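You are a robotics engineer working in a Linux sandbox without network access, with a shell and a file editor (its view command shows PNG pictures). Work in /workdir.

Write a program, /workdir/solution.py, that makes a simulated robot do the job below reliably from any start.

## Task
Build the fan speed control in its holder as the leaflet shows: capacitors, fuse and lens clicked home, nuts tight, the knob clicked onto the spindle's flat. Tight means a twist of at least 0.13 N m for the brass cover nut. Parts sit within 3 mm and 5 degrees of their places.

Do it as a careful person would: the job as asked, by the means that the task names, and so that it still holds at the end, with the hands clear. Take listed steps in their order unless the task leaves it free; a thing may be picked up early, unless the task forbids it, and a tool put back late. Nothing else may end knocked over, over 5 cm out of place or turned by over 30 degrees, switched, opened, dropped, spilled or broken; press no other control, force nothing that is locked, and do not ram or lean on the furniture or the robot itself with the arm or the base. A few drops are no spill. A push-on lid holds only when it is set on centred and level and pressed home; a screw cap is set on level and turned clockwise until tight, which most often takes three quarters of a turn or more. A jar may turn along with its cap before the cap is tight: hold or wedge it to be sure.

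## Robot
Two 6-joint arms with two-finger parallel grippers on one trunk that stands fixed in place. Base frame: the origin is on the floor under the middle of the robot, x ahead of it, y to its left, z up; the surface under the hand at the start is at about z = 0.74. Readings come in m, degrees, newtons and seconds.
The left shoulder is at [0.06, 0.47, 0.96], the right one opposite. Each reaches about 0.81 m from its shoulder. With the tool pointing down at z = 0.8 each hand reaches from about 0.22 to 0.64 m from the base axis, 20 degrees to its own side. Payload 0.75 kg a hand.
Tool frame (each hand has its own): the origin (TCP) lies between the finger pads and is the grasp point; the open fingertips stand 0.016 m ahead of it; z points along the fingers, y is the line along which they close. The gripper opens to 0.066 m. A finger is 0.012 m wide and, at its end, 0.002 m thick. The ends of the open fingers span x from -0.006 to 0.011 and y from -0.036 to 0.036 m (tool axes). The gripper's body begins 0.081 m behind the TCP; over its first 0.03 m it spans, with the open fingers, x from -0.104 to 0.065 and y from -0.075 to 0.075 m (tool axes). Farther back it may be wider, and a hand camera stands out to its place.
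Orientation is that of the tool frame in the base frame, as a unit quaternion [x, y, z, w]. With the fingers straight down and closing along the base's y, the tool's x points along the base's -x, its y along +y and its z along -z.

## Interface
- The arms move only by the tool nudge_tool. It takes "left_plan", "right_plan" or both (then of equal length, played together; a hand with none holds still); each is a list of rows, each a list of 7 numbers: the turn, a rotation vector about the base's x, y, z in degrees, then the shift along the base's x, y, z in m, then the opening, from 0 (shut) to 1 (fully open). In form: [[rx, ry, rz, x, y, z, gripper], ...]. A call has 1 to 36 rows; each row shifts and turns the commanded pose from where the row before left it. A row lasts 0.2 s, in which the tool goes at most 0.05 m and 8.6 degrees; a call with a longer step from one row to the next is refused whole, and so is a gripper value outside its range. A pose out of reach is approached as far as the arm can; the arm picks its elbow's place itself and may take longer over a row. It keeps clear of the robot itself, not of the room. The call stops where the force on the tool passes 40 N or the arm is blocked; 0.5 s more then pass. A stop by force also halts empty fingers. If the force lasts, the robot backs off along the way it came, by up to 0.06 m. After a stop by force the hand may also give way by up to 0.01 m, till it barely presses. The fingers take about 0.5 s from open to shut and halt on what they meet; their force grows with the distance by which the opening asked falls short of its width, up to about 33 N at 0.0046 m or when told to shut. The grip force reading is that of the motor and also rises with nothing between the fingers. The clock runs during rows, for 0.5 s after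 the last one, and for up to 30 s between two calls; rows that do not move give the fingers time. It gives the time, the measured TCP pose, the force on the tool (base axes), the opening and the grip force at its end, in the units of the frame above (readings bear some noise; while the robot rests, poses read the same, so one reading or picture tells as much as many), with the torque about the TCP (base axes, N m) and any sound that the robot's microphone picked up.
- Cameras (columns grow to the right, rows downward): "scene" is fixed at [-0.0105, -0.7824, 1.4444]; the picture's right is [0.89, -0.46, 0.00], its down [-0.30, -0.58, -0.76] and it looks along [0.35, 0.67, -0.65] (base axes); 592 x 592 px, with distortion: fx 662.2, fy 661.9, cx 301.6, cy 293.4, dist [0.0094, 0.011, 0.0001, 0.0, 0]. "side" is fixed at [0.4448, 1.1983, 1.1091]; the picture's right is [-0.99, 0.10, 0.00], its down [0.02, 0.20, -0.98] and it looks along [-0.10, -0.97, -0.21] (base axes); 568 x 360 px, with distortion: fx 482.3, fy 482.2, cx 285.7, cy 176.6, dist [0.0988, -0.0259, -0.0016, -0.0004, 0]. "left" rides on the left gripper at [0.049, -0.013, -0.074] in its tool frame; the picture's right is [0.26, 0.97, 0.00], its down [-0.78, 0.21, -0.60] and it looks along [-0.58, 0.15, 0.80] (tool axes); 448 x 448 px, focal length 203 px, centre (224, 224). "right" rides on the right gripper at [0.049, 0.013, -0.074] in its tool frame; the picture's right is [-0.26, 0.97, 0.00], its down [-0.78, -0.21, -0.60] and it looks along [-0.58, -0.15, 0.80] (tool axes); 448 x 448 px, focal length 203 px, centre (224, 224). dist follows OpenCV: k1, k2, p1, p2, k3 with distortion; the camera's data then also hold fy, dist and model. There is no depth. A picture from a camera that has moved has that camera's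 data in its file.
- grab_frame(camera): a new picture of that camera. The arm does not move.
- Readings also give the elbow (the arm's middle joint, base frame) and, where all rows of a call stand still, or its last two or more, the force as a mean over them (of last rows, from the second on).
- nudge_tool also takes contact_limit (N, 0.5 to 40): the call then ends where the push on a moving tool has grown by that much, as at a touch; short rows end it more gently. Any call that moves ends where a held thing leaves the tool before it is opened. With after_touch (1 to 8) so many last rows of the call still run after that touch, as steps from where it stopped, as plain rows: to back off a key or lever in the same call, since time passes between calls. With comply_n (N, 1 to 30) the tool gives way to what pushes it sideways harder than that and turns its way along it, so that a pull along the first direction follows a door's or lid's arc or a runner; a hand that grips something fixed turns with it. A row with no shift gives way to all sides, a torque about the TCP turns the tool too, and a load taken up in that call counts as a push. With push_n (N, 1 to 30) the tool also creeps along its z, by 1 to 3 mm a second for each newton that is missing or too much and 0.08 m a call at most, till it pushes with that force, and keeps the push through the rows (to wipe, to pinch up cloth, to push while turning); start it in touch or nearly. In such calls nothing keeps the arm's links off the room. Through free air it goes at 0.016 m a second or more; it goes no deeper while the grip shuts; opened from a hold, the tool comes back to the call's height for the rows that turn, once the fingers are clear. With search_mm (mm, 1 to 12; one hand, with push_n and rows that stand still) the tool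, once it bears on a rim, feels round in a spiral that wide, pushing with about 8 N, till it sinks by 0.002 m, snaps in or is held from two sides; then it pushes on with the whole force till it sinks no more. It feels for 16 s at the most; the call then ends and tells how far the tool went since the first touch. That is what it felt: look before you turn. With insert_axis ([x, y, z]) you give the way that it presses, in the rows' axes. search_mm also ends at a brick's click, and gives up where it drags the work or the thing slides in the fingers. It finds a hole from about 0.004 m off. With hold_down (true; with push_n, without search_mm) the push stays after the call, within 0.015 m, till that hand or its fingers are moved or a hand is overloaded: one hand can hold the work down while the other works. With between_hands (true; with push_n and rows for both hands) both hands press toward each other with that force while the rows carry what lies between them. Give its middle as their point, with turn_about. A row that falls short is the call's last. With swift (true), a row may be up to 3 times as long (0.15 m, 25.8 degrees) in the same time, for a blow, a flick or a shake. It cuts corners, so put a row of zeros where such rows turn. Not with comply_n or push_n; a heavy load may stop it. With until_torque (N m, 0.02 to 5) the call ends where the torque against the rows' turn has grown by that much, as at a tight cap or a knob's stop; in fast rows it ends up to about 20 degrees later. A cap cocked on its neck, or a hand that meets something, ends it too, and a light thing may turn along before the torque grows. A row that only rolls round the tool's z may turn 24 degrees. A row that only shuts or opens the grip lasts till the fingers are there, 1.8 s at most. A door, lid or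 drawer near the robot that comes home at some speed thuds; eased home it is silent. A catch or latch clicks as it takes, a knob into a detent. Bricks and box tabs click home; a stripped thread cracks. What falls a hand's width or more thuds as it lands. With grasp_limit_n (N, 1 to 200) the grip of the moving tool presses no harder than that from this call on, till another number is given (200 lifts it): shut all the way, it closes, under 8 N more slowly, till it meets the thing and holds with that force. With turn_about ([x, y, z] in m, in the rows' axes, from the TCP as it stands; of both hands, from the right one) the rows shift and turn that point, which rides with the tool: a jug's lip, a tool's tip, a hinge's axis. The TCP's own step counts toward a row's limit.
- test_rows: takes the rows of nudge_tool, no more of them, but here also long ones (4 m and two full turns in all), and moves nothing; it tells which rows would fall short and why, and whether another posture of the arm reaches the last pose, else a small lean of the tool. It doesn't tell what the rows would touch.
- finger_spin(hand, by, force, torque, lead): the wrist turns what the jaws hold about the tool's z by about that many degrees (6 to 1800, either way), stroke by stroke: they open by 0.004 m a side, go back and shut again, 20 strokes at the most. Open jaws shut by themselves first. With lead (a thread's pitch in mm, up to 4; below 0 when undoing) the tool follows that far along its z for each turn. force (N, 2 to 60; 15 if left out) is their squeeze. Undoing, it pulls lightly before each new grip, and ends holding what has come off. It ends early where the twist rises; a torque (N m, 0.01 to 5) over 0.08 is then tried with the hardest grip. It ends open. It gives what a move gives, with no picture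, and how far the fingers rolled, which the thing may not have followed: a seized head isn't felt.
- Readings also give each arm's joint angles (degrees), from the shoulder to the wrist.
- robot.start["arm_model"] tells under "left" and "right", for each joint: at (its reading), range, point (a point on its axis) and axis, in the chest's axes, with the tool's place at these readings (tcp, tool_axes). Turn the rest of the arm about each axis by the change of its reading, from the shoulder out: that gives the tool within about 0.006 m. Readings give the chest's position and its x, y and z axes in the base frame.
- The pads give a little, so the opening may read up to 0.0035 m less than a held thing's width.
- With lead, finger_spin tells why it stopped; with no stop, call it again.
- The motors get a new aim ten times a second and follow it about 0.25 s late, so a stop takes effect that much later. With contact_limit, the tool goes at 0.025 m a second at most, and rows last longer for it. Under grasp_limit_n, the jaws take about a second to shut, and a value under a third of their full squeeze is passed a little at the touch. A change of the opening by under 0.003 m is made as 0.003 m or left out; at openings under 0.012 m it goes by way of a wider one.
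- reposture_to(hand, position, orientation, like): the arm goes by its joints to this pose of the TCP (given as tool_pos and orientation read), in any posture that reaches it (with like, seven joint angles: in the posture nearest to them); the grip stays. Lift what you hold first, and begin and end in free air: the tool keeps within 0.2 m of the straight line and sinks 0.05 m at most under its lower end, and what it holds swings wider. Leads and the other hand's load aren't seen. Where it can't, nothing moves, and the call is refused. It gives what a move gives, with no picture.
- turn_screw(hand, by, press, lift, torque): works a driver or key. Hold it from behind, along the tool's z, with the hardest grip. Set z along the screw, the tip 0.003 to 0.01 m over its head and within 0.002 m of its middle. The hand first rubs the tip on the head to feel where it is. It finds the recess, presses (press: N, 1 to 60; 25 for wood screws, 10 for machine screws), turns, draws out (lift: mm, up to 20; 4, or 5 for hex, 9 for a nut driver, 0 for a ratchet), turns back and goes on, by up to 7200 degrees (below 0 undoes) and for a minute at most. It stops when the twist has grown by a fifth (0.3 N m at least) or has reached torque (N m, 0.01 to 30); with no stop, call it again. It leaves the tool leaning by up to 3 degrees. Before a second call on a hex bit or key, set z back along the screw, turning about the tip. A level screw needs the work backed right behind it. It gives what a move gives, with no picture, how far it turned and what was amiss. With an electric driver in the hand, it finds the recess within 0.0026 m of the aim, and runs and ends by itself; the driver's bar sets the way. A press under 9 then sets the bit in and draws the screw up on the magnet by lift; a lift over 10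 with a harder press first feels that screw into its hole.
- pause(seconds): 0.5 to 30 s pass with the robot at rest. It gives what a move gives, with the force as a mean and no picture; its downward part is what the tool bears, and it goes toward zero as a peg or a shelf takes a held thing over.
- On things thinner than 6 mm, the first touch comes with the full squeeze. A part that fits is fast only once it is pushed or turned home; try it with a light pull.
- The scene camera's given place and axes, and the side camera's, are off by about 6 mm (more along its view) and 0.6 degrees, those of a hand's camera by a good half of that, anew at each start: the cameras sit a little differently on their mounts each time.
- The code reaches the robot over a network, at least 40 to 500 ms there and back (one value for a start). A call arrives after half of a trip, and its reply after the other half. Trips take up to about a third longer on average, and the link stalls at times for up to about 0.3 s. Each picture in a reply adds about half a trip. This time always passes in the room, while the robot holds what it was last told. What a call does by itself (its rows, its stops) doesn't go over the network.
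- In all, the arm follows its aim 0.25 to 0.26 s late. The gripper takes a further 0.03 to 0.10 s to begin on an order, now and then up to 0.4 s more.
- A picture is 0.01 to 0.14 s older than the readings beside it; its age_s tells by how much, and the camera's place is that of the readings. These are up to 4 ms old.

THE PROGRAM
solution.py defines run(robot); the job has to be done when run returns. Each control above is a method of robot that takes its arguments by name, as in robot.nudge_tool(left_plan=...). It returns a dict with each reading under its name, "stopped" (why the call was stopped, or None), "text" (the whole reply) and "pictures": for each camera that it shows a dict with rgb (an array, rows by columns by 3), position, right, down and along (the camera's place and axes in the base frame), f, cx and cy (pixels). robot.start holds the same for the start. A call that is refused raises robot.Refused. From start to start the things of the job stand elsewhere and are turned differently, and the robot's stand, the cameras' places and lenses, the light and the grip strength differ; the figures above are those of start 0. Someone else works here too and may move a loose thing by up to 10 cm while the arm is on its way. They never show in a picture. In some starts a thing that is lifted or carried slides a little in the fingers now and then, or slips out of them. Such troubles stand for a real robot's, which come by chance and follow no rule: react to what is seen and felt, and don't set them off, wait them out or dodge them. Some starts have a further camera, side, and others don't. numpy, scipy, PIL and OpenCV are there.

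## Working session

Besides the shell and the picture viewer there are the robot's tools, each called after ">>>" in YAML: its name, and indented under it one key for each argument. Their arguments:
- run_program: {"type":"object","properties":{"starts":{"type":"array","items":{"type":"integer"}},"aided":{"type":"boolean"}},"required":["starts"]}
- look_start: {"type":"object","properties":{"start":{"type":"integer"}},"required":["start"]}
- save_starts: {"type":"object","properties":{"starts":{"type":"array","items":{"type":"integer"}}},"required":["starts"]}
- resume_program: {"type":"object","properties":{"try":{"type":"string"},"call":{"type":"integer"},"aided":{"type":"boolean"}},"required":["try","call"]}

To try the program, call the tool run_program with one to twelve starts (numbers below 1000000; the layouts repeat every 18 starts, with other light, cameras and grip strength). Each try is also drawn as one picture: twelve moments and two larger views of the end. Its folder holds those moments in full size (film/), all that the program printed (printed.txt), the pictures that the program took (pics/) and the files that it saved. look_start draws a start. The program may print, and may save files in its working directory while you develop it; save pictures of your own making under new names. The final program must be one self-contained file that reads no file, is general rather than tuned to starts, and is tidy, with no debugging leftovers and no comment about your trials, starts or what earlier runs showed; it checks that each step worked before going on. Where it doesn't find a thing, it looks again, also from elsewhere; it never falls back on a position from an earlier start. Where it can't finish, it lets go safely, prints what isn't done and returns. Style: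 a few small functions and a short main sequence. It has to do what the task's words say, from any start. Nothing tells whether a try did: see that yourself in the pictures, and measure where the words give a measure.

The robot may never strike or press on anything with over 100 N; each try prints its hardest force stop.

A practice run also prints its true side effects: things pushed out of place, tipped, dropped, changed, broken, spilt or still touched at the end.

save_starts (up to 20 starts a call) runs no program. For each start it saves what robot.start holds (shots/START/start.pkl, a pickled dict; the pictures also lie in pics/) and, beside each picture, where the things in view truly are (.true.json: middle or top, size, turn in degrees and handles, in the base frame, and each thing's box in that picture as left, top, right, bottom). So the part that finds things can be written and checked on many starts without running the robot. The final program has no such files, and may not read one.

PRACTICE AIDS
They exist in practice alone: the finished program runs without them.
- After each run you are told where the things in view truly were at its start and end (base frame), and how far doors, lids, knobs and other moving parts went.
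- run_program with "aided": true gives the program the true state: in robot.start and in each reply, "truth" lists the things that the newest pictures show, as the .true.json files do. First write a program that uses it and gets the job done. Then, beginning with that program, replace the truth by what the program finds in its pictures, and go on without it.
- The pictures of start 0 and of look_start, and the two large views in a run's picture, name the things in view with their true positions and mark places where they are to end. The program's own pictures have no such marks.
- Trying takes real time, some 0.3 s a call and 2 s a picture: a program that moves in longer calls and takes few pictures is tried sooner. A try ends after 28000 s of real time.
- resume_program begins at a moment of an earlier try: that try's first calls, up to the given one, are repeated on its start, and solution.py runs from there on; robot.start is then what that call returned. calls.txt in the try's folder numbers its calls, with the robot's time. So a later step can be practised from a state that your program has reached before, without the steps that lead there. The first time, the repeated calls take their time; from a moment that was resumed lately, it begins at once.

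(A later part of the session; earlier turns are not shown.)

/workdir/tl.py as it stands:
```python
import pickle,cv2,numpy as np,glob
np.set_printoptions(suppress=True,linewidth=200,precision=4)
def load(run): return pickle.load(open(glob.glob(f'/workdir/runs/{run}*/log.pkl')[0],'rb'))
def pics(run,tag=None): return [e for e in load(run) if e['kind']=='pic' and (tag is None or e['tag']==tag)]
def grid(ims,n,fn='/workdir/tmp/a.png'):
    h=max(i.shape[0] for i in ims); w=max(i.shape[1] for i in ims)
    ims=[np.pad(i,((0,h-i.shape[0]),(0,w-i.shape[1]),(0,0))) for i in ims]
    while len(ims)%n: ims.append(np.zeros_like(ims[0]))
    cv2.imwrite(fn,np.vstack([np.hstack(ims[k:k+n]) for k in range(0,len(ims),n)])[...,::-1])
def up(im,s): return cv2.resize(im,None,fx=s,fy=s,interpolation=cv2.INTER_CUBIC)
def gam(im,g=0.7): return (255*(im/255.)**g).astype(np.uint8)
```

View /workdir/tmp/a.png

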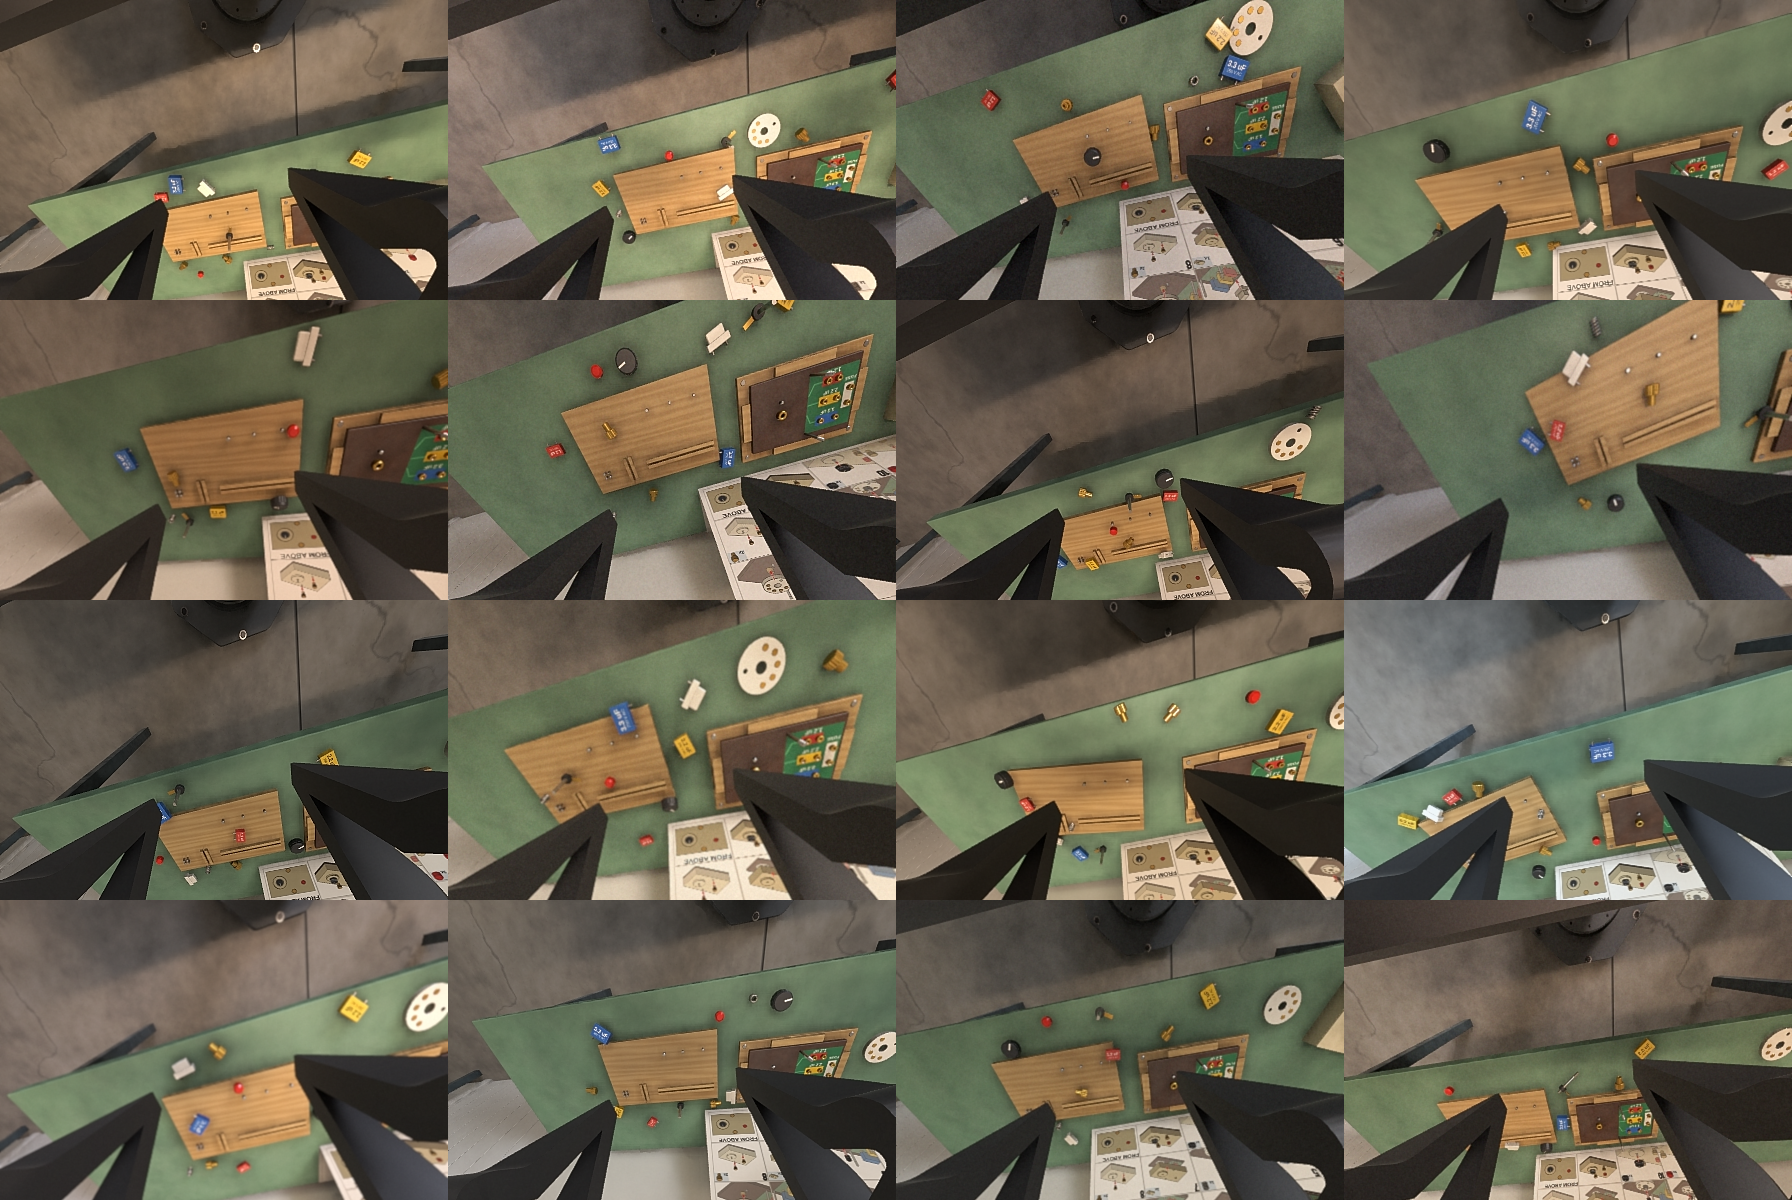

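```bash
cd /workdir; mkdir -p src; cat > src/geo.py <<'EOF'
import numpy as np
import cv2
from scipy.spatial import ConvexHull
from scipy.spatial.transform import Rotation

MM = 0.001
X, Y, Z = np.eye(3)


# ---------------------------------------------------------------- poses (4 x 4, single or stacked)

def unit(v):
    return v / np.maximum(np.linalg.norm(v, axis=-1, keepdims=True), 1e-12)


def pose(rotation=np.eye(3), position=np.zeros(3)):
    rotation, position = np.asarray(rotation, float), np.asarray(position, float)
    out = np.zeros(np.broadcast_shapes(rotation.shape[:-2], position.shape[:-1]) + (4, 4))
    out[..., :3, :3], out[..., :3, 3], out[..., 3, 3] = rotation, position, 1
    return out


def shift(position):
    return pose(position=position)


def turn(axis, degrees):
    vector = np.radians(np.asarray(degrees, float))[..., None] * axis
    return pose(Rotation.from_rotvec(vector.reshape(-1, 3)).as_matrix().reshape(vector.shape + (3,)))


def inverse(T):
    back = np.swapaxes(T[..., :3, :3], -1, -2)
    return pose(back, -(back @ T[..., :3, 3:])[..., 0])


def apply(T, points):
    return points @ np.swapaxes(T[..., :3, :3], -1, -2) + (T[:3, 3] if T.ndim == 2 else T[..., None, :3, 3])


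def nudged(T, step):
    """T shifted by step[:3] and turned about its own origin by the rotation vector step[3:]."""
    return pose(Rotation.from_rotvec(step[3:]).as_matrix() @ T[:3, :3], T[:3, 3] + step[:3])


def step_between(A, B):
    return np.r_[B[:3, 3] - A[:3, 3], Rotation.from_matrix(B[:3, :3] @ A[:3, :3].T).as_rotvec()]


def cross_matrix(v):
    return np.cross(np.eye(3), np.asarray(v)[..., None, :])
EOF
cat > src/kin.py <<'EOF'


# ---------------------------------------------------------------- arm kinematics

UPPER_ARM, FOREARM, HAND = np.array([0.0595, 0, 0.3]), 0.3, 0.1997
JOINT_AXES = (Z, Y, Y, Z, Y, Z)
JOINT_LOW = np.array([-170, -100, 22, -165, 12, -168.])
JOINT_HIGH = np.array([170, 68, 165, 165, 120, 168.])


def chain(shoulder, q):
    """Frames of the six joints and of the tool at joint angles q (degrees)."""
    links = (shoulder, 0 * Z, UPPER_ARM, FOREARM * Z, 0 * Z, 0 * Z)
    T, frames = np.eye(4), []
    for k in range(6):
        T = T @ shift(links[k]) @ turn(JOINT_AXES[k], q[..., k])
        frames.append(T)
    return frames + [T @ shift(HAND * Z)]


def jacobian(shoulder, q):
    """Shift and turn of the tool for each radian of each joint."""
    frames = chain(shoulder, q)
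    axes = np.array([F[:3, :3] @ a for F, a in zip(frames, JOINT_AXES)])
    levers = frames[6][:3, 3] - np.array([F[:3, 3] for F in frames[:6]])
    return np.c_[np.cross(axes, levers), axes].T


def joints_for(shoulder, T):
    """Joint angles (elbow up, wrist bent down) that give the tool poses T."""
    wrist = T[..., :3, 3] - HAND * T[..., :3, 2] - shoulder
    span, upper = np.linalg.norm(wrist, axis=-1), np.linalg.norm(UPPER_ARM)
    bend = np.arccos(np.clip((span ** 2 - upper ** 2 - FOREARM ** 2) / (2 * upper * FOREARM), -1, 1))
    crank = np.arctan2(UPPER_ARM[0], UPPER_ARM[2])
    lean = np.arccos(wrist[..., 2] / span) - np.arctan2(FOREARM * np.sin(bend), upper + FOREARM * np.cos(bend))
    q0, q1, q2 = np.degrees([np.arctan2(wrist[..., 1], wrist[..., 0]), lean - crank, bend + crank])
    R = inverse(turn(Z, q0) @ turn(Y, q1 + q2)) @ T
    q3, q4, q5 = np.degrees([np.arctan2(R[..., 1, 2], R[..., 0, 2]), np.arccos(np.clip(R[..., 2, 2], -1, 1)),
                             np.arctan2(R[..., 2, 1], -R[..., 2, 0])])
    return np.stack([q0, q1, q2, q3, q4, q5], -1)


def joint_margin(q):
    return np.minimum(q - JOINT_LOW, JOINT_HIGH - q).min(-1)


def hand_pose(position, heading=0., tilt=0., flip=0.):
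    """Tool pose whose fingers point down, tilted toward the heading; flip 180 puts the camera on top."""
    return shift(position) @ turn(Z, heading) @ turn(Y, 180 - np.asarray(tilt, float)) @ turn(Z, flip)
EOF
cat > x_arm.py <<'EOF'
import pickle,time
np.set_printoptions(suppress=True, linewidth=200,precision=3)
LOG=[]
class XArm:
    def __init__(s,robot,h):
        s.robot,s.h=robot,h
        s.S=np.array(robot.start['arm_model'][h]['point'][1])+[0,0,0.96]
        s.read(robot.start); s.C=s.T.copy(); s.g=1
    def read(s,r):
        s.r=r; s.T=pose(Rotation.from_quat(r[s.h+'_orientation']).as_matrix(),r[s.h+'_tool_pos'])
        s.qr=np.array(r[s.h+'_joint angles'])[[0,1,3,4,5,6]]*([-1,1,1,-1,1,-1] if s.h=='left' else 1)
        s.F=np.array(r[s.h+'_force']); s.M=np.array(r[s.h+'_torque']); s.w=r[s.h+'_gripper_width']
    def anchor(s,T):
        r=s.robot.reposture_to(hand=s.h,position=list(T[:3,3]),orientation=list(Rotation.from_matrix(T[:3,:3]).as_quat()))
        s.read(r); s.C=T.copy(); s.log('anchor'); return r
    def log(s,tag):
        LOG.append(dict(kind='move',tag=tag,h=s.h,C=s.C,T=s.T,q=s.qr,qc=joints_for(s.S,s.C),F=s.F,M=s.M,w=s.w,stopped=s.r['stopped'],t=s.r['clock']))
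    def path(s,poses,tag='',**kw):
        for k in range(0,len(poses),36):
            rows=[]
            for T in poses[k:k+36]:
                d=step_between(s.C,T); rows.append([*np.degrees(d[3:]),*d[:3],s.g]); s.C=T
            r=s.robot.nudge_tool(**{s.h+'_plan':rows},**kw); s.read(r); s.log(tag)
            if r['stopped']: print('STOP',tag,r['stopped'])
        return r
    def goq(s,q,tag='',**kw):
        q0=joints_for(s.S,s.C); n=1
        while True:
            Ts=chain(s.S,np.linspace(q0,q,n+1))[6]
            d=np.array([step_between(a,b) for a,b in zip(Ts,Ts[1:])])
            if np.linalg.norm(d[:,:3],axis=1).max()<0.045 and np.degrees(np.linalg.norm(d[:,3:],axis=1).max())<8.3 and np.abs(q-q0).max()/n<12: break
            n+=1
        return s.path(list(Ts[1:]),tag,**kw)
    def go(s,T,tag='',**kw): return s.goq(joints_for(s.S,T),tag,**kw)
    def snap(s,tag='',cam=None):
        r=s.robot.grab_frame(camera=cam or s.h); pic=r['pictures'][cam or s.h]
        LOG.append(dict(kind='pic',tag=tag,h=s.h,pic=pic,T=s.T,C=s.C,q=s.qr,qc=joints_for(s.S,s.C),w=s.w,F=s.F,truth=r.get('truth')))
        return pic
def dump(): pickle.dump(LOG,open('log.pkl','wb'))
def thing(r,name):
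    tr=r['truth']; tr=tr['things'] if isinstance(tr,dict) else tr
    return [t for t in tr if name in t['name']]
EOF
cat src/geo.py src/kin.py x_arm.py - > solution.py <<'EOF'
def run(robot):
    t0=time.time()
    B=np.array(thing(robot.start,'control base')[0]['centre']); B[2]=0.76
    L,R=XArm(robot,'left'),XArm(robot,'right')
    park={'left':hand_pose([0.33,0.45,0.98]),'right':hand_pose([0.33,-0.45,0.98])}
    for A in (L,R):
        print(A.h,'init',A.qr,joints_for(A.S,A.T))
        r=A.anchor(park[A.h]); print(r['stopped'],A.qr,joints_for(A.S,A.C))
    rng=np.random.default_rng(1)
    for A in (R,L):
        sg=1 if A.h=='right' else -1
        for g in (1,0.7,0.4,0.2,0):
            A.g=g; A.path([A.C]*4); A.snap('finger')
        A.g=0.5
        n=0
        while n<22:
            flip=180*(n>=14)
            T=hand_pose(B+[rng.uniform(-.07,0),rng.uniform(-.05,.05),rng.uniform(.085,.11)],sg*rng.uniform(-15,75),rng.uniform(10,40) if not flip else rng.uniform(30,50),flip)
            q=joints_for(A.S,T)
            if joint_margin(q)<0: continue
            if n==14:
                A.go(hand_pose(B+[-.12,-sg*.1,.2],sg*30,20)); A.go(hand_pose(B+[-.12,-sg*.1,.2],sg*30,20,180))
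            n+=1; A.g=1
            A.goq(q); A.snap('base')
            if n in (3,18):
                for j in range(6):
                    for d in (3,-3,-3,3):
                        q=q.copy(); q[j]+=d*(0.6 if j==1 else 1); A.goq(q,'fric%d'%j)
                        if d==3 or (j in (0,3,5)): A.snap('base')
        A.go(hand_pose(B+[-.12,-sg*.1,.2],sg*30,20,180)); A.go(hand_pose(B+[-.12,-sg*.1,.2],sg*30,20))
        A.go(park[A.h])
    # each hand seen by the other
    L.go(hand_pose([0.33,0.12,0.97],-90,55)); 
    for yaw in (0,45,90,135,180):
        R.go(hand_pose([0.33,-0.12,0.93],yaw,0)); 
        LOG.append(dict(kind='other',T=R.T,w=R.w)); L.snap('hand')
    dump(); print('real',time.time()-t0)
EOF
```

```text
(no output)
```

>>> run_program:
  starts: [0,5,9,13]
  aided: true

```text
start 0: the program ran to its end; ended at 349 s after 303 calls; force stops 0; side effects: none; picture: runs/005_start0/film.png
truly, at the start (base frame, m): white contact disc middle [0.331, 0.109, 0.744], turned 63.0 degrees; wiper spindle middle [0.313, -0.277, 0.781], turned 120.0 degrees; pressure spring middle [0.466, -0.449, 0.748], turned -44.0 degrees; cream cover middle [0.468, 0.299, 0.763], turned 19.0 degrees; red film capacitor middle [0.258, -0.293, 0.745], turned 155.0 degrees; yellow film capacitor middle [0.296, -0.087, 0.746], turned 49.0 degrees; blue film capacitor middle [0.323, -0.168, 0.747], turned 113.0 degrees; porcelain fuse carrier middle [0.412, -0.508, 0.746], turned -106.0 degrees; brass cover nut middle [0.293, -0.433, 0.749], turned -112.0 degrees; brass cover nut middle [0.445, -0.26, 0.749], turned 38.0 degrees; red lamp lens middle [0.486, -0.341, 0.747], turned -94.0 degrees; black pointer knob middle [0.339, -0.477, 0.756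], turned -93.0 degrees; speed control base middle [0.415, -0.07, 0.779], turned -90.0 degrees; speed control leaflet middle [0.567, -0.07, 0.887], turned -88.0 degrees; speed control parts board middle [0.368, -0.339, 0.751], turned -80.0 degrees
truly, at the end (base frame, m): white contact disc middle [0.331, 0.109, 0.744], turned 63.0 degrees; wiper spindle middle [0.313, -0.277, 0.781], turned 120.0 degrees; pressure spring middle [0.466, -0.449, 0.748], turned -44.0 degrees; cream cover middle [0.468, 0.299, 0.763], turned 19.0 degrees; red film capacitor middle [0.258, -0.293, 0.745], turned 155.0 degrees; yellow film capacitor middle [0.296, -0.087, 0.746], turned 49.0 degrees; blue film capacitor middle [0.323, -0.168, 0.747], turned 113.0 degrees; porcelain fuse carrier middle [0.412, -0.508, 0.746], turned -106.0 degrees; brass cover nut middle [0.293, -0.433, 0.749], turned -112.0 degrees; brass cover nut middle [0.445, -0.26, 0.749], turned 38.0 degrees; red lamp lens middle [0.486, -0.341, 0.747], turned -94.0 degrees; black pointer knob middle [0.339, -0.477, 0.756], turned -93.0 degrees; speed control base middle [0.423, -0.071, 0.786], turned -91.0 degrees; speed control leaflet middle [0.567, -0.07, 0.887], turned -88.0 degrees; speed control parts board middle [0.368, -0.339, 0.751], turned -80.0 degrees
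truly, parts that move: light switch rocker turns from -7 (shut) to 7 (open) degrees: 7 at the start, 7 to 7 on the way, 7 at the end
left init [-51.6  15.5  80.6  -0.   85.2 -51.3] [-51.577  15.522  80.618   0.015  85.167 -51.35 ]
None [ -4.6 -13.2 120.9  -0.   73.7  -4.4] [ -4.236 -14.36  120.956   0.     73.405  -4.236]
right init [60.1 13.4 69.5  0.1 98.4 59.9] [60.119 13.397 69.539  0.023 98.4   59.893]
None [  4.7 -13.4 120.9   0.   73.5   4.6] [  4.236 -14.36  120.956  -0.     73.405   4.236]
real 270.03501749038696

start 5: the program ran to its end; ended at 339 s after 305 calls; force stops 0; side effects: none; picture: runs/005_start5/film.png
truly, at the start (base frame, m): white contact disc middle [0.355, 0.063, 0.744], turned -129.0 degrees; wiper spindle middle [0.545, -0.431, 0.769], turned 115.0 degrees; pressure spring middle [0.543, -0.466, 0.748], turned 26.0 degrees; cream cover middle [0.459, 0.278, 0.763], turned 138.0 degrees; red film capacitor middle [0.43, 0.043, 0.749], turned -167.0 degrees; yellow film capacitor middle [0.54, -0.366, 0.746], turned -96.0 degrees; blue film capacitor middle [0.41, -0.501, 0.747], turned 8.0 degrees; porcelain fuse carrier middle [0.312, -0.213, 0.746], turned -104.0 degrees; brass cover nut middle [0.367, -0.05, 0.749], turned 120.0 degrees; brass cover nut middle [0.449, -0.424, 0.761], turned 23.0 degrees; red lamp lens middle [0.401, -0.228, 0.759], turned -141.0 degrees; black pointer knob middle [0.524, -0.248, 0.757], turned 129.0 degrees; speed control parts board middle [0.44, -0.335, 0.751], turned -90.0 degrees; speed control base middle [0.465, -0.07, 0.779], turned -90.0 degrees; speed control leaflet middle [0.621, -0.07, 0.887], turned -90.0 degrees
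truly, at the end (base frame, m): white contact disc middle [0.355, 0.063, 0.744], turned -129.0 degrees; wiper spindle middle [0.545, -0.431, 0.769], turned 115.0 degrees; pressure spring middle [0.543, -0.466, 0.748], turned 26.0 degrees; cream cover middle [0.459, 0.278, 0.763], turned 138.0 degrees; red film capacitor middle [0.43, 0.043, 0.749], turned -167.0 degrees; yellow film capacitor middle [0.54, -0.366, 0.746], turned -96.0 degrees; blue film capacitor middle [0.41, -0.501, 0.747], turned 8.0 degrees; porcelain fuse carrier middle [0.312, -0.213, 0.746], turned -104.0 degrees; brass cover nut middle [0.367, -0.05, 0.749], turned 120.0 degrees; brass cover nut middle [0.449, -0.424, 0.761], turned 23.0 degrees; red lamp lens middle [0.401, -0.228, 0.759], turned -141.0 degrees; black pointer knob middle [0.524, -0.248, 0.757], turned 129.0 degrees; speed control base middle [0.478, -0.071, 0.786], turned -92.0 degrees; speed control leaflet middle [0.621, -0.07, 0.887], turned -90.0 degrees; speed control parts board middle [0.44, -0.335, 0.751], turned -90.0 degrees
truly, parts that move: light switch rocker turns from -7 (shut) to 7 (open) degrees: 7 at the start, 7 to 7 on the way, 7 at the end
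left init [-61.6  24.9  55.1  -0.  101.3 -61.3] [-61.621  24.866  55.234   0.045 101.181 -61.269]
None [ -4.5 -13.3 120.8  -0.   73.7  -4.2] [ -4.236 -14.36  120.956   0.     73.405  -4.236]
right init [ 30.7  -0.9 101.7   0.1  80.4  30.4] [ 30.631  -0.881 101.682   0.131  80.32   30.378]
None [  4.2 -13.2 120.8   0.3  73.8   4. ] [  4.236 -14.36  120.956  -0.     73.405   4.236]
real 274.27120876312256

start 9: the program ran to its end; ended at 299 s after 305 calls; force stops 0; side effects: none; picture: runs/005_start9/film.png
truly, at the start (base frame, m): white contact disc middle [0.465, 0.225, 0.744], turned 130.0 degrees; wiper spindle middle [0.417, -0.23, 0.769], turned -173.0 degrees; pressure spring middle [0.632, -0.245, 0.748], turned -32.0 degrees; cream cover middle [0.629, 0.441, 0.763], turned 31.0 degrees; red film capacitor middle [0.541, -0.15, 0.757], turned 171.0 degrees; yellow film capacitor middle [0.438, 0.016, 0.746], turned -161.0 degrees; blue film capacitor middle [0.452, -0.278, 0.754], turned -161.0 degrees; porcelain fuse carrier middle [0.654, -0.298, 0.746], turned 95.0 degrees; brass cover nut middle [0.632, -0.179, 0.749], turned -145.0 degrees; brass cover nut middle [0.49, -0.348, 0.749], turned 124.0 degrees; red lamp lens middle [0.571, -0.339, 0.747], turned -65.0 degrees; black pointer knob middle [0.612, -0.04, 0.749], turned 28.0 degrees; speed control parts board middle [0.54, -0.185, 0.751], turned -90.0 degrees; speed control base middle [0.565, 0.08, 0.779], turned -90.0 degrees; speed control leaflet middle [0.721, 0.08, 0.887], turned -90.0 degrees
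truly, at the end (base frame, m): white contact disc middle [0.465, 0.225, 0.744], turned 130.0 degrees; wiper spindle middle [0.417, -0.23, 0.769], turned -173.0 degrees; pressure spring middle [0.632, -0.245, 0.748], turned -32.0 degrees; cream cover middle [0.629, 0.441, 0.763], turned 31.0 degrees; red film capacitor middle [0.541, -0.15, 0.757], turned 171.0 degrees; yellow film capacitor middle [0.438, 0.016, 0.746], turned -161.0 degrees; blue film capacitor middle [0.452, -0.278, 0.754], turned -161.0 degrees; porcelain fuse carrier middle [0.654, -0.298, 0.746], turned 95.0 degrees; brass cover nut middle [0.632, -0.179, 0.749], turned -145.0 degrees; brass cover nut middle [0.49, -0.348, 0.749], turned 124.0 degrees; red lamp lens middle [0.571, -0.339, 0.747], turned -65.0 degrees; black pointer knob middle [0.612, -0.04, 0.749], turned 28.0 degrees; speed control parts board middle [0.54, -0.185, 0.751], turned -90.0 degrees; speed control base middle [0.565, 0.08, 0.779], turned -90.0 degrees; speed control leaflet middle [0.721, 0.08, 0.887], turned -90.0 degrees
left init [-41.1  10.   87.4  -0.1  83.7 -40.9] [-41.126   9.991  87.511  -0.083  83.641 -40.887]
None [ -4.6 -13.4 121.    0.2  73.6  -4.5] [ -4.236 -14.36  120.956   0.     73.405  -4.236]
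right init [51.7 15.7 82.7  0.  82.8 51.4] [51.701 15.682 82.731 -0.103 82.822 51.486]
None [  4.6 -13.3 120.9  -0.2  73.7   4.3] [  4.236 -14.36  120.956  -0.     73.405   4.236]
real 255.23675441741943

start 13: the program ran to its end; ended at 339 s after 309 calls; force stops 0; side effects: none; picture: runs/005_start13/film.png
truly, at the start (base frame, m): white contact disc middle [0.44, -0.001, 0.744], turned 162.0 degrees; wiper spindle middle [0.48, -0.114, 0.769], turned 151.0 degrees; pressure spring middle [0.65, -0.426, 0.748], turned -120.0 degrees; cream cover middle [0.522, 0.265, 0.763], turned 158.0 degrees; red film capacitor middle [0.669, -0.31, 0.745], turned 115.0 degrees; yellow film capacitor middle [0.41, -0.099, 0.746], turned 49.0 degrees; blue film capacitor middle [0.525, -0.362, 0.759], turned 134.0 degrees; porcelain fuse carrier middle [0.429, -0.352, 0.746], turned -170.0 degrees; brass cover nut middle [0.642, -0.372, 0.749], turned 84.0 degrees; brass cover nut middle [0.414, -0.294, 0.749], turned -145.0 degrees; red lamp lens middle [0.478, -0.276, 0.759], turned 61.0 degrees; black pointer knob middle [0.57, -0.141, 0.749], turned 166.0 degrees; speed control parts board middle [0.54, -0.285, 0.751], turned -90.0 degrees; speed control base middle [0.565, -0.02, 0.779], turned -90.0 degrees; speed control leaflet middle [0.723, 0.065, 0.887], turned -91.0 degrees
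truly, at the end (base frame, m): white contact disc middle [0.44, -0.001, 0.744], turned 162.0 degrees; wiper spindle middle [0.48, -0.114, 0.769], turned 151.0 degrees; pressure spring middle [0.65, -0.426, 0.748], turned -120.0 degrees; cream cover middle [0.522, 0.265, 0.763], turned 158.0 degrees; red film capacitor middle [0.669, -0.31, 0.745], turned 115.0 degrees; yellow film capacitor middle [0.41, -0.099, 0.746], turned 49.0 degrees; blue film capacitor middle [0.525, -0.362, 0.759], turned 134.0 degrees; porcelain fuse carrier middle [0.429, -0.352, 0.746], turned -170.0 degrees; brass cover nut middle [0.642, -0.372, 0.749], turned 84.0 degrees; brass cover nut middle [0.414, -0.294, 0.749], turned -145.0 degrees; red lamp lens middle [0.478, -0.276, 0.759], turned 61.0 degrees; black pointer knob middle [0.57, -0.141, 0.749], turned 166.0 degrees; speed control base middle [0.565, -0.02, 0.779], turned -90.0 degrees; speed control parts board middle [0.54, -0.285, 0.751], turned -90.0 degrees; speed control leaflet middle [0.723, 0.065, 0.887], turned -91.0 degrees
left init [-52.2  18.4  78.3  -0.   84.6 -51.9] [-52.223  18.451  78.17    0.091  84.615 -52.004]
None [ -4.4 -13.6 121.1  -0.   73.5  -4.3] [ -4.236 -14.36  120.956   0.     73.405  -4.236]
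right init [30.9  4.7 98.8 -0.1 77.8 30.6] [30.928  4.719 98.762 -0.064 77.757 30.713]
None [  4.4 -13.3 120.9   0.   73.6   4.6] [  4.236 -14.36  120.956  -0.     73.405   4.236]
real 276.64233446121216
```

```bash
ls /workdir/runs
```

```text
002_start13
003_start0
004_start0
005_start0
005_start13
005_start5
005_start9
```

```bash
cd /workdir; python3 -c "
from tl import *
for run in ('005_start0','005_start13'):
  L=[e for e in load(run) if e['kind']=='move']
  for h in ('right','left'):
    M=[e for e in L if e['h']==h]
    for j in range(6):
        print(run,h,j,' '.join('%.2f'%(e['qc']-e['q'])[j] for e in M if e['tag']=='fric%d'%j),' | ',end='')
        d=np.array([[b['qc'][j]-a['qc'][j],(b['qc']-b['q'])[j]] for a,b in zip(M,M[1:]) if b['tag']==''])
        print('big moves +: %.2f sd %.2f  -: %.2f sd %.2f'%(d[d[:,0]>4,1].mean(),d[d[:,0]>4,1].std(),d[d[:,0]<-4,1].mean(),d[d[:,0]<-4,1].std()))
P=pics('005_start0','hand')+pics('005_start13','hand')[:1]
grid([up(gam(e['pic']['rgb'],.55),1.3) for e in P],3)
"
```

```text
005_start0 right 0 -0.04 -0.14 -0.14 0.06 0.20 -0.20 -0.20 0.40  | big moves +: 0.26 sd 0.19  -: -0.34 sd 0.17
005_start0 right 1 -0.55 -1.95 -1.95 -0.45 -0.21 -1.61 -1.51 -0.11  | big moves +: -0.34 sd 0.19  -: -1.56 sd 0.26
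005_start0 right 2 -0.05 -0.75 -1.15 0.15 0.08 -1.02 -1.02 -0.22  | big moves +: 0.13 sd 0.21  -: -1.09 sd 0.23
005_start0 right 3 0.21 0.01 -0.39 0.11 0.06 -1.04 -0.04 0.46  | big moves +: 0.37 sd 0.42  -: -0.37 sd 0.30
005_start0 right 4 -0.03 -0.73 -0.53 0.07 0.29 -0.11 -0.41 0.29  | big moves +: 0.20 sd 0.20  -: -0.22 sd 0.30
005_start0 right 5 0.58 -0.02 -0.62 0.58 1.65 0.35 -0.25 0.35  | big moves +: 0.51 sd 0.31  -: -0.55 sd 0.34
005_start0 left 0 -0.07 0.03 -0.07 -0.07 0.04 0.14 0.04 -0.06  | big moves +: 0.16 sd 0.13  -: -0.25 sd 0.13
005_start0 left 1 -0.46 -1.66 -1.96 -0.46 -0.68 -2.28 -2.18 -0.38  | big moves +: -0.12 sd 0.41  -: -2.13 sd 0.33
005_start0 left 2 -1.29 -2.99 -3.59 -2.49 -0.41 -1.71 -1.01 -0.41  | big moves +: 0.04 sd 0.26  -: -1.95 sd 0.86
005_start0 left 3 0.45 -0.25 -0.15 0.65 0.31 -0.09 -0.09 0.41  | big moves +: 0.28 sd 0.29  -: -0.37 sd 0.36
005_start0 left 4 -0.48 -0.08 -0.58 0.02 0.30 -0.20 -0.10 0.30  | big moves +: 0.57 sd 0.44  -: -0.36 sd 0.31
005_start0 left 5 0.27 -0.63 -0.63 0.07 0.55 -0.05 -0.35 0.45  | big moves +: 0.43 sd 0.41  -: -0.43 sd 0.25
005_start13 right 0 -0.02 0.18 0.08 -0.12 0.09 0.39 0.49 0.09  | big moves +: 0.17 sd 0.23  -: -0.17 sd 0.07
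005_start13 right 1 -0.84 -2.74 -2.64 -0.74 -0.33 -2.03 -2.13 -0.33  | big moves +: -0.36 sd 0.45  -: -2.00 sd 0.38
005_start13 right 2 -0.07 -1.57 0.23 -0.57 0.07 -1.63 -2.03 -0.93  | big moves +: -0.11 sd 0.49  -: -1.60 sd 0.89
005_start13 right 3 0.06 -0.34 -0.44 -0.04 0.20 -0.40 -0.50 0.10  | big moves +: 0.13 sd 0.54  -: -0.44 sd 0.21
005_start13 right 4 0.70 0.10 -0.30 0.50 0.50 -0.40 -0.60 0.00  | big moves +: 0.30 sd 0.43  -: -0.29 sd 0.40
005_start13 right 5 0.36 -0.54 -0.64 0.46 0.30 -0.70 -0.20 0.40  | big moves +: 0.73 sd 0.34  -: -0.45 sd 0.28
005_start13 left 0 0.01 0.11 0.41 -0.09 -0.24 -0.04 0.26 -0.34  | big moves +: 0.19 sd 0.20  -: -0.13 sd 0.15
005_start13 left 1 -0.88 -2.48 -2.48 -0.68 -0.10 -2.10 -2.50 -0.60  | big moves +: -0.35 sd 0.32  -: -2.15 sd 0.53
005_start13 left 2 -0.19 -1.59 -1.89 -1.19 -1.69 -2.39 -1.69 -0.69  | big moves +: -0.07 sd 0.34  -: -1.34 sd 0.71
005_start13 left 3 -0.06 -0.46 -0.26 -0.26 0.42 0.02 0.32 0.32  | big moves +: 0.41 sd 0.26  -: -0.39 sd 0.35
005_start13 left 4 0.29 -0.31 -0.21 0.19 -0.06 -0.86 -0.66 -0.06  | big moves +: 0.18 sd 0.40  -: -0.13 sd 0.32
005_start13 left 5 0.99 -0.21 -0.41 0.09 0.77 -0.53 -0.33 0.27  | big moves +: 0.38 sd 0.39  -: -0.37 sd 0.26
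```

View /workdir/tmp/a.png

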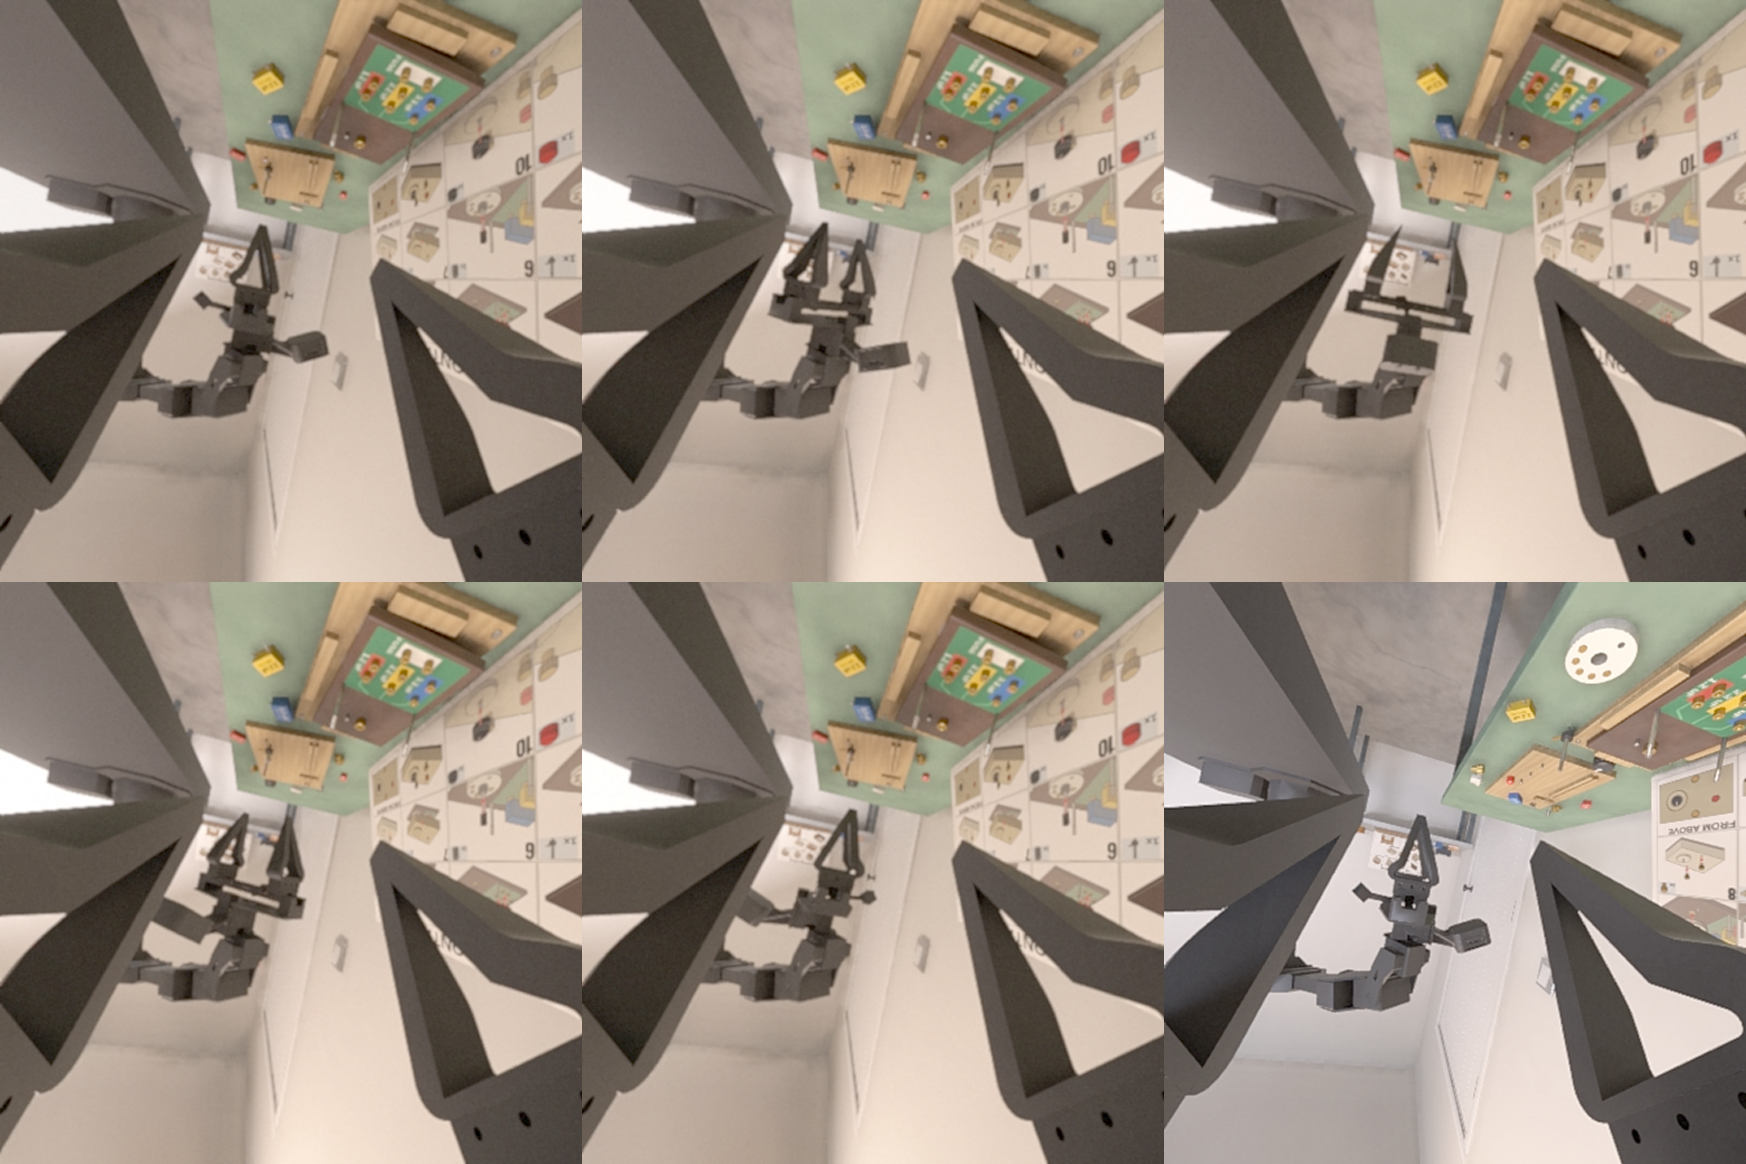

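```bash
cd /workdir; cat > src/solid.py <<'EOF'


# ---------------------------------------------------------------- shapes made of convex solids (given in mm)

class Solid:
    """A convex solid with one paint, its face planes and points along its edges."""

    def __init__(self, corners, paint, spacing=1.5):
        corners = np.asarray(corners, float) * MM
        hull = ConvexHull(corners)
        self.paint, self.corners = paint, corners[hull.vertices]
        self.planes, face = np.unique(hull.equations.round(9), axis=0, return_inverse=True)
        self.middle = (corners.min(0) + corners.max(0)) / 2
        self.radius = np.linalg.norm(corners - self.middle, axis=1).max()
        rows = []
        for i, k in np.argwhere(face[hull.neighbors] > face[:, None]):
            a, b = corners[np.delete(hull.simplices[i], k)]
            length = np.linalg.norm(b - a)
            count = max(1, round(length / (spacing * MM)))
            normals = self.planes[[face[i], face[hull.neighbors[i, k]]], :3].ravel()
            rows += [np.r_[a + (b - a) * (n + .5) / count, (b - a) / count, normals]
                     for n in range(count) if length > .2 * MM]
        self.edges = np.reshape(rows, (-1, 4, 3))


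def block(x, y, z, paint, spacing=1.5):
    return Solid([(a, b, c) for a in x for b in y for c in z], paint, spacing)


def lathe(profile, paint, at=(0, 0), sides=24):
    """A solid of revolution about z from (radius, height) pairs."""
    angles = np.arange(sides) * 2 * np.pi / sides
    ring = np.c_[np.cos(angles), np.sin(angles)] * (1 + 3.3 / sides ** 2)
    return Solid([(*(point * r + at), z) for r, z in profile for point in ring], paint)


def rod(radius, z, paint, at=(0, 0), sides=24):
    return lathe([(radius, z[0]), (radius, z[1])], paint, at, sides)


class Shape:
    def __init__(self, solids):
        self.solids = solids
        self.edges = np.concatenate([s.edges for s in solids])
        self.owner = np.concatenate([np.full(len(s.edges), k) for k, s in enumerate(solids)])
        self.corners = np.concatenate([s.corners for s in solids])
        self.middles = np.array([s.middle for s in solids])
        self.radii = np.array([s.radius for s in solids])

    def outline(self, eye):
        """Mask of the edge points that show as an edge from the point eye."""
        point, _, one, two = self.edges.transpose(1, 0, 2)
        faces_one, faces_two = ((eye - point) * one).sum(1) > 0, ((eye - point) * two).sum(1) > 0
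        return (faces_one != faces_two) | (faces_one & ((one * two).sum(1) < .8))


def cast(scene, eye, rays):
    """Distance to, and paint of, the first thing that each ray meets in a list of (shape, pose)."""
    depth, paint = np.full(len(rays), np.inf), np.full(len(rays), -1)
    for shape, T in scene:
        origin, ways = (eye - T[:3, 3]) @ T[:3, :3], rays @ T[:3, :3]
        offset = shape.middles - origin
        near = (offset ** 2).sum(1) - np.maximum(ways @ offset.T, 0) ** 2 < shape.radii ** 2
        for k in np.flatnonzero(near.any(0)):
            solid, index = shape.solids[k], np.flatnonzero(near[:, k])
            slope = ways[index] @ solid.planes[:, :3].T + 1e-15
            t = -(solid.planes[:, :3] @ origin + solid.planes[:, 3]) / slope
            enter, leave = np.where(slope < 0, t, 0).max(1), np.where(slope > 0, t, np.inf).min(1)
            hit = (enter < leave) & (enter < depth[index])
            depth[index[hit]], paint[index[hit]] = enter[hit], solid.paint
    return depth, paint
EOF
cat > dv.py <<'EOF'
exec(open('/workdir/src/geo.py').read()); exec(open('/workdir/src/kin.py').read()); exec(open('/workdir/src/solid.py').read())
from tl import *
F=203.; C0=223.5
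def campose(pic): return pose(np.array([pic[a] for a in('right','down','along')]).T,pic['position'])
def orth(T):
    u,_,v=np.linalg.svd(T[:3,:3]); return pose(u@v,T[:3,3])
def proj(cam,P):
    c=(P-cam[:3,3])@cam[:3,:3]; return c[...,:2]/c[...,2:]*F+C0, c[...,2]
def rays(cam,uv): return unit(np.c_[(uv-C0)/F,np.ones(len(uv))])@cam[:3,:3].T
def visible(cam,shape,T,others=()):
    eye=cam[:3,3]; idx=np.flatnonzero(shape.outline(apply(inverse(T),eye)))
    P=apply(T,shape.edges[idx,0]); uv,z=proj(cam,P)
    ok=(z>.01)&(np.abs(uv-C0)<220).all(1); idx,P,uv=idx[ok],P[ok],uv[ok]
    d=np.linalg.norm(P-eye,axis=1); depth,_=cast([(shape,T),*others],eye,(P-eye)/d[:,None])
    ok=depth>d-.0003; idx,P,uv=idx[ok],P[ok],uv[ok]
    t=proj(cam,P+shape.edges[idx,1]@T[:3,:3].T)[0]-uv
    return idx,P,uv,t
def overlay(rgb,cam,scene,box=None,s=3,g=.7,others=()):
    x0,y0,x1,y1=box or (0,0,448,448)
    im=up(gam(rgb[y0:y1,x0:x1],g),s).copy()
    for k,(sh,T) in enumerate(scene):
        idx,P,uv,t=visible(cam,sh,T,[o for j,o in enumerate(scene) if j!=k]+list(others))
        for a in uv: cv2.circle(im,tuple(np.round(((a-[x0,y0]+.5)*s-.5)*16).astype(int)),12,(255,0,255),-1,cv2.LINE_AA,4)
    return im
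def peaks(rgb,uv,t,R):
    n=unit(np.c_[-t[:,1],t[:,0]]); s=np.arange(-R-1,R+1.01,.25)
    pr=0
    for k in (-.7,0,.7):
        g=(uv[:,None]+n[:,None]*s[None,:,None]+k*unit(t)[:,None]).astype(np.float32)
        pr=pr+cv2.remap(rgb.astype(np.float32),g[...,0],g[...,1],cv2.INTER_CUBIC)/3
    gr=np.linalg.norm(pr[:,6:]-pr[:,:-6],axis=2); ss=s[3:-3]
    sc=gr*np.exp(-.5*(ss/R)**2); k=sc.argmax(1).clip(1,len(ss)-2); i=np.arange(len(k))
    for _ in range(2): k=(k+np.where(gr[i,k+1]>gr[i,k],1,np.where(gr[i,k-1]>gr[i,k],-1,0))).clip(1,len(ss)-2)
    a,b,c=gr[i,k-1],gr[i,k],gr[i,k+1]; ok=(b>=a)&(b>=c)&(b>8)
    return n,ss[k]+.25*np.clip(.5*(a-c)/np.minimum(a-2*b+c,-1e-6),-.5,.5),ok*np.minimum(b/25,1)*np.minimum(np.linalg.norm(t,axis=1)/2,1)
def fitcam(rgb,cam,shape,T=np.eye(4),others=lambda cam:(),sched=(5,4,3,2,2,1.5,1.5)):
    for R in sched:
        idx,P,uv,t=visible(cam,shape,T,others(cam))
        n,s,w=peaks(rgb,uv,t,R)
        Jm=np.array([((proj(nudged(cam,e*1e-5),P)[0]-uv)*n).sum(1)/1e-5 for e in np.eye(6)]).T
        x=np.zeros(6)
        for it in range(5):
            r=s-Jm@x; ww=w/(1+(r/(R/3))**2)
            x=np.linalg.solve(Jm.T@(Jm*ww[:,None]),Jm.T@(ww*s))
        cam=nudged(cam,x)
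    return cam,(idx,P,uv,n,s-Jm@x,w)
def rectify(rgb,cam,z,xr,yr,s=8):
    yy,xx=np.meshgrid(np.arange(yr[1],yr[0],-1/s)-.5/s,np.arange(xr[1],xr[0],-1/s)-.5/s)
    uv=proj(cam,np.stack([xx,yy,0*xx+z],-1)*MM)[0].astype(np.float32)
    im=cv2.remap(gam(rgb),uv[...,0],uv[...,1],cv2.INTER_CUBIC)
    for v in range(int(np.ceil(xr[0]/10))*10,xr[1],10): cv2.putText(im,'-%d'%v if v>=0 else '-(%d)'%v,(0,int((xr[1]-v)*s)+4),0,.4,(0,255,255),1)
    for v in range(int(np.ceil(yr[0]/10))*10,yr[1],10): cv2.putText(im,'|%d'%v,(int((yr[1]-v)*s)-1,12),0,.4,(0,255,255),1)
    return im
EOF
python3 -c "
from dv import *
P=pics('004','base')[-6:]
cams=[pose(R,t*MM) for R,t in pickle.load(open('tmp/cams0.pkl','rb'))]
grid([rectify(P[k]['pic']['rgb'],orth(cams[k]),0,(-78,78),(-110,110),4) for k in (0,1,2,3)],2)
F=[e for e in pics('005_start13','finger') if e['h']=='right']
grid([up(gam(e['pic']['rgb'],.45)[110:],1.3) for e in F],3,'tmp/b.png')
print([e['w'] for e in F])
"
```

```text
[0.0659, 0.0459, 0.0259, 0.0129, 0.0]
```

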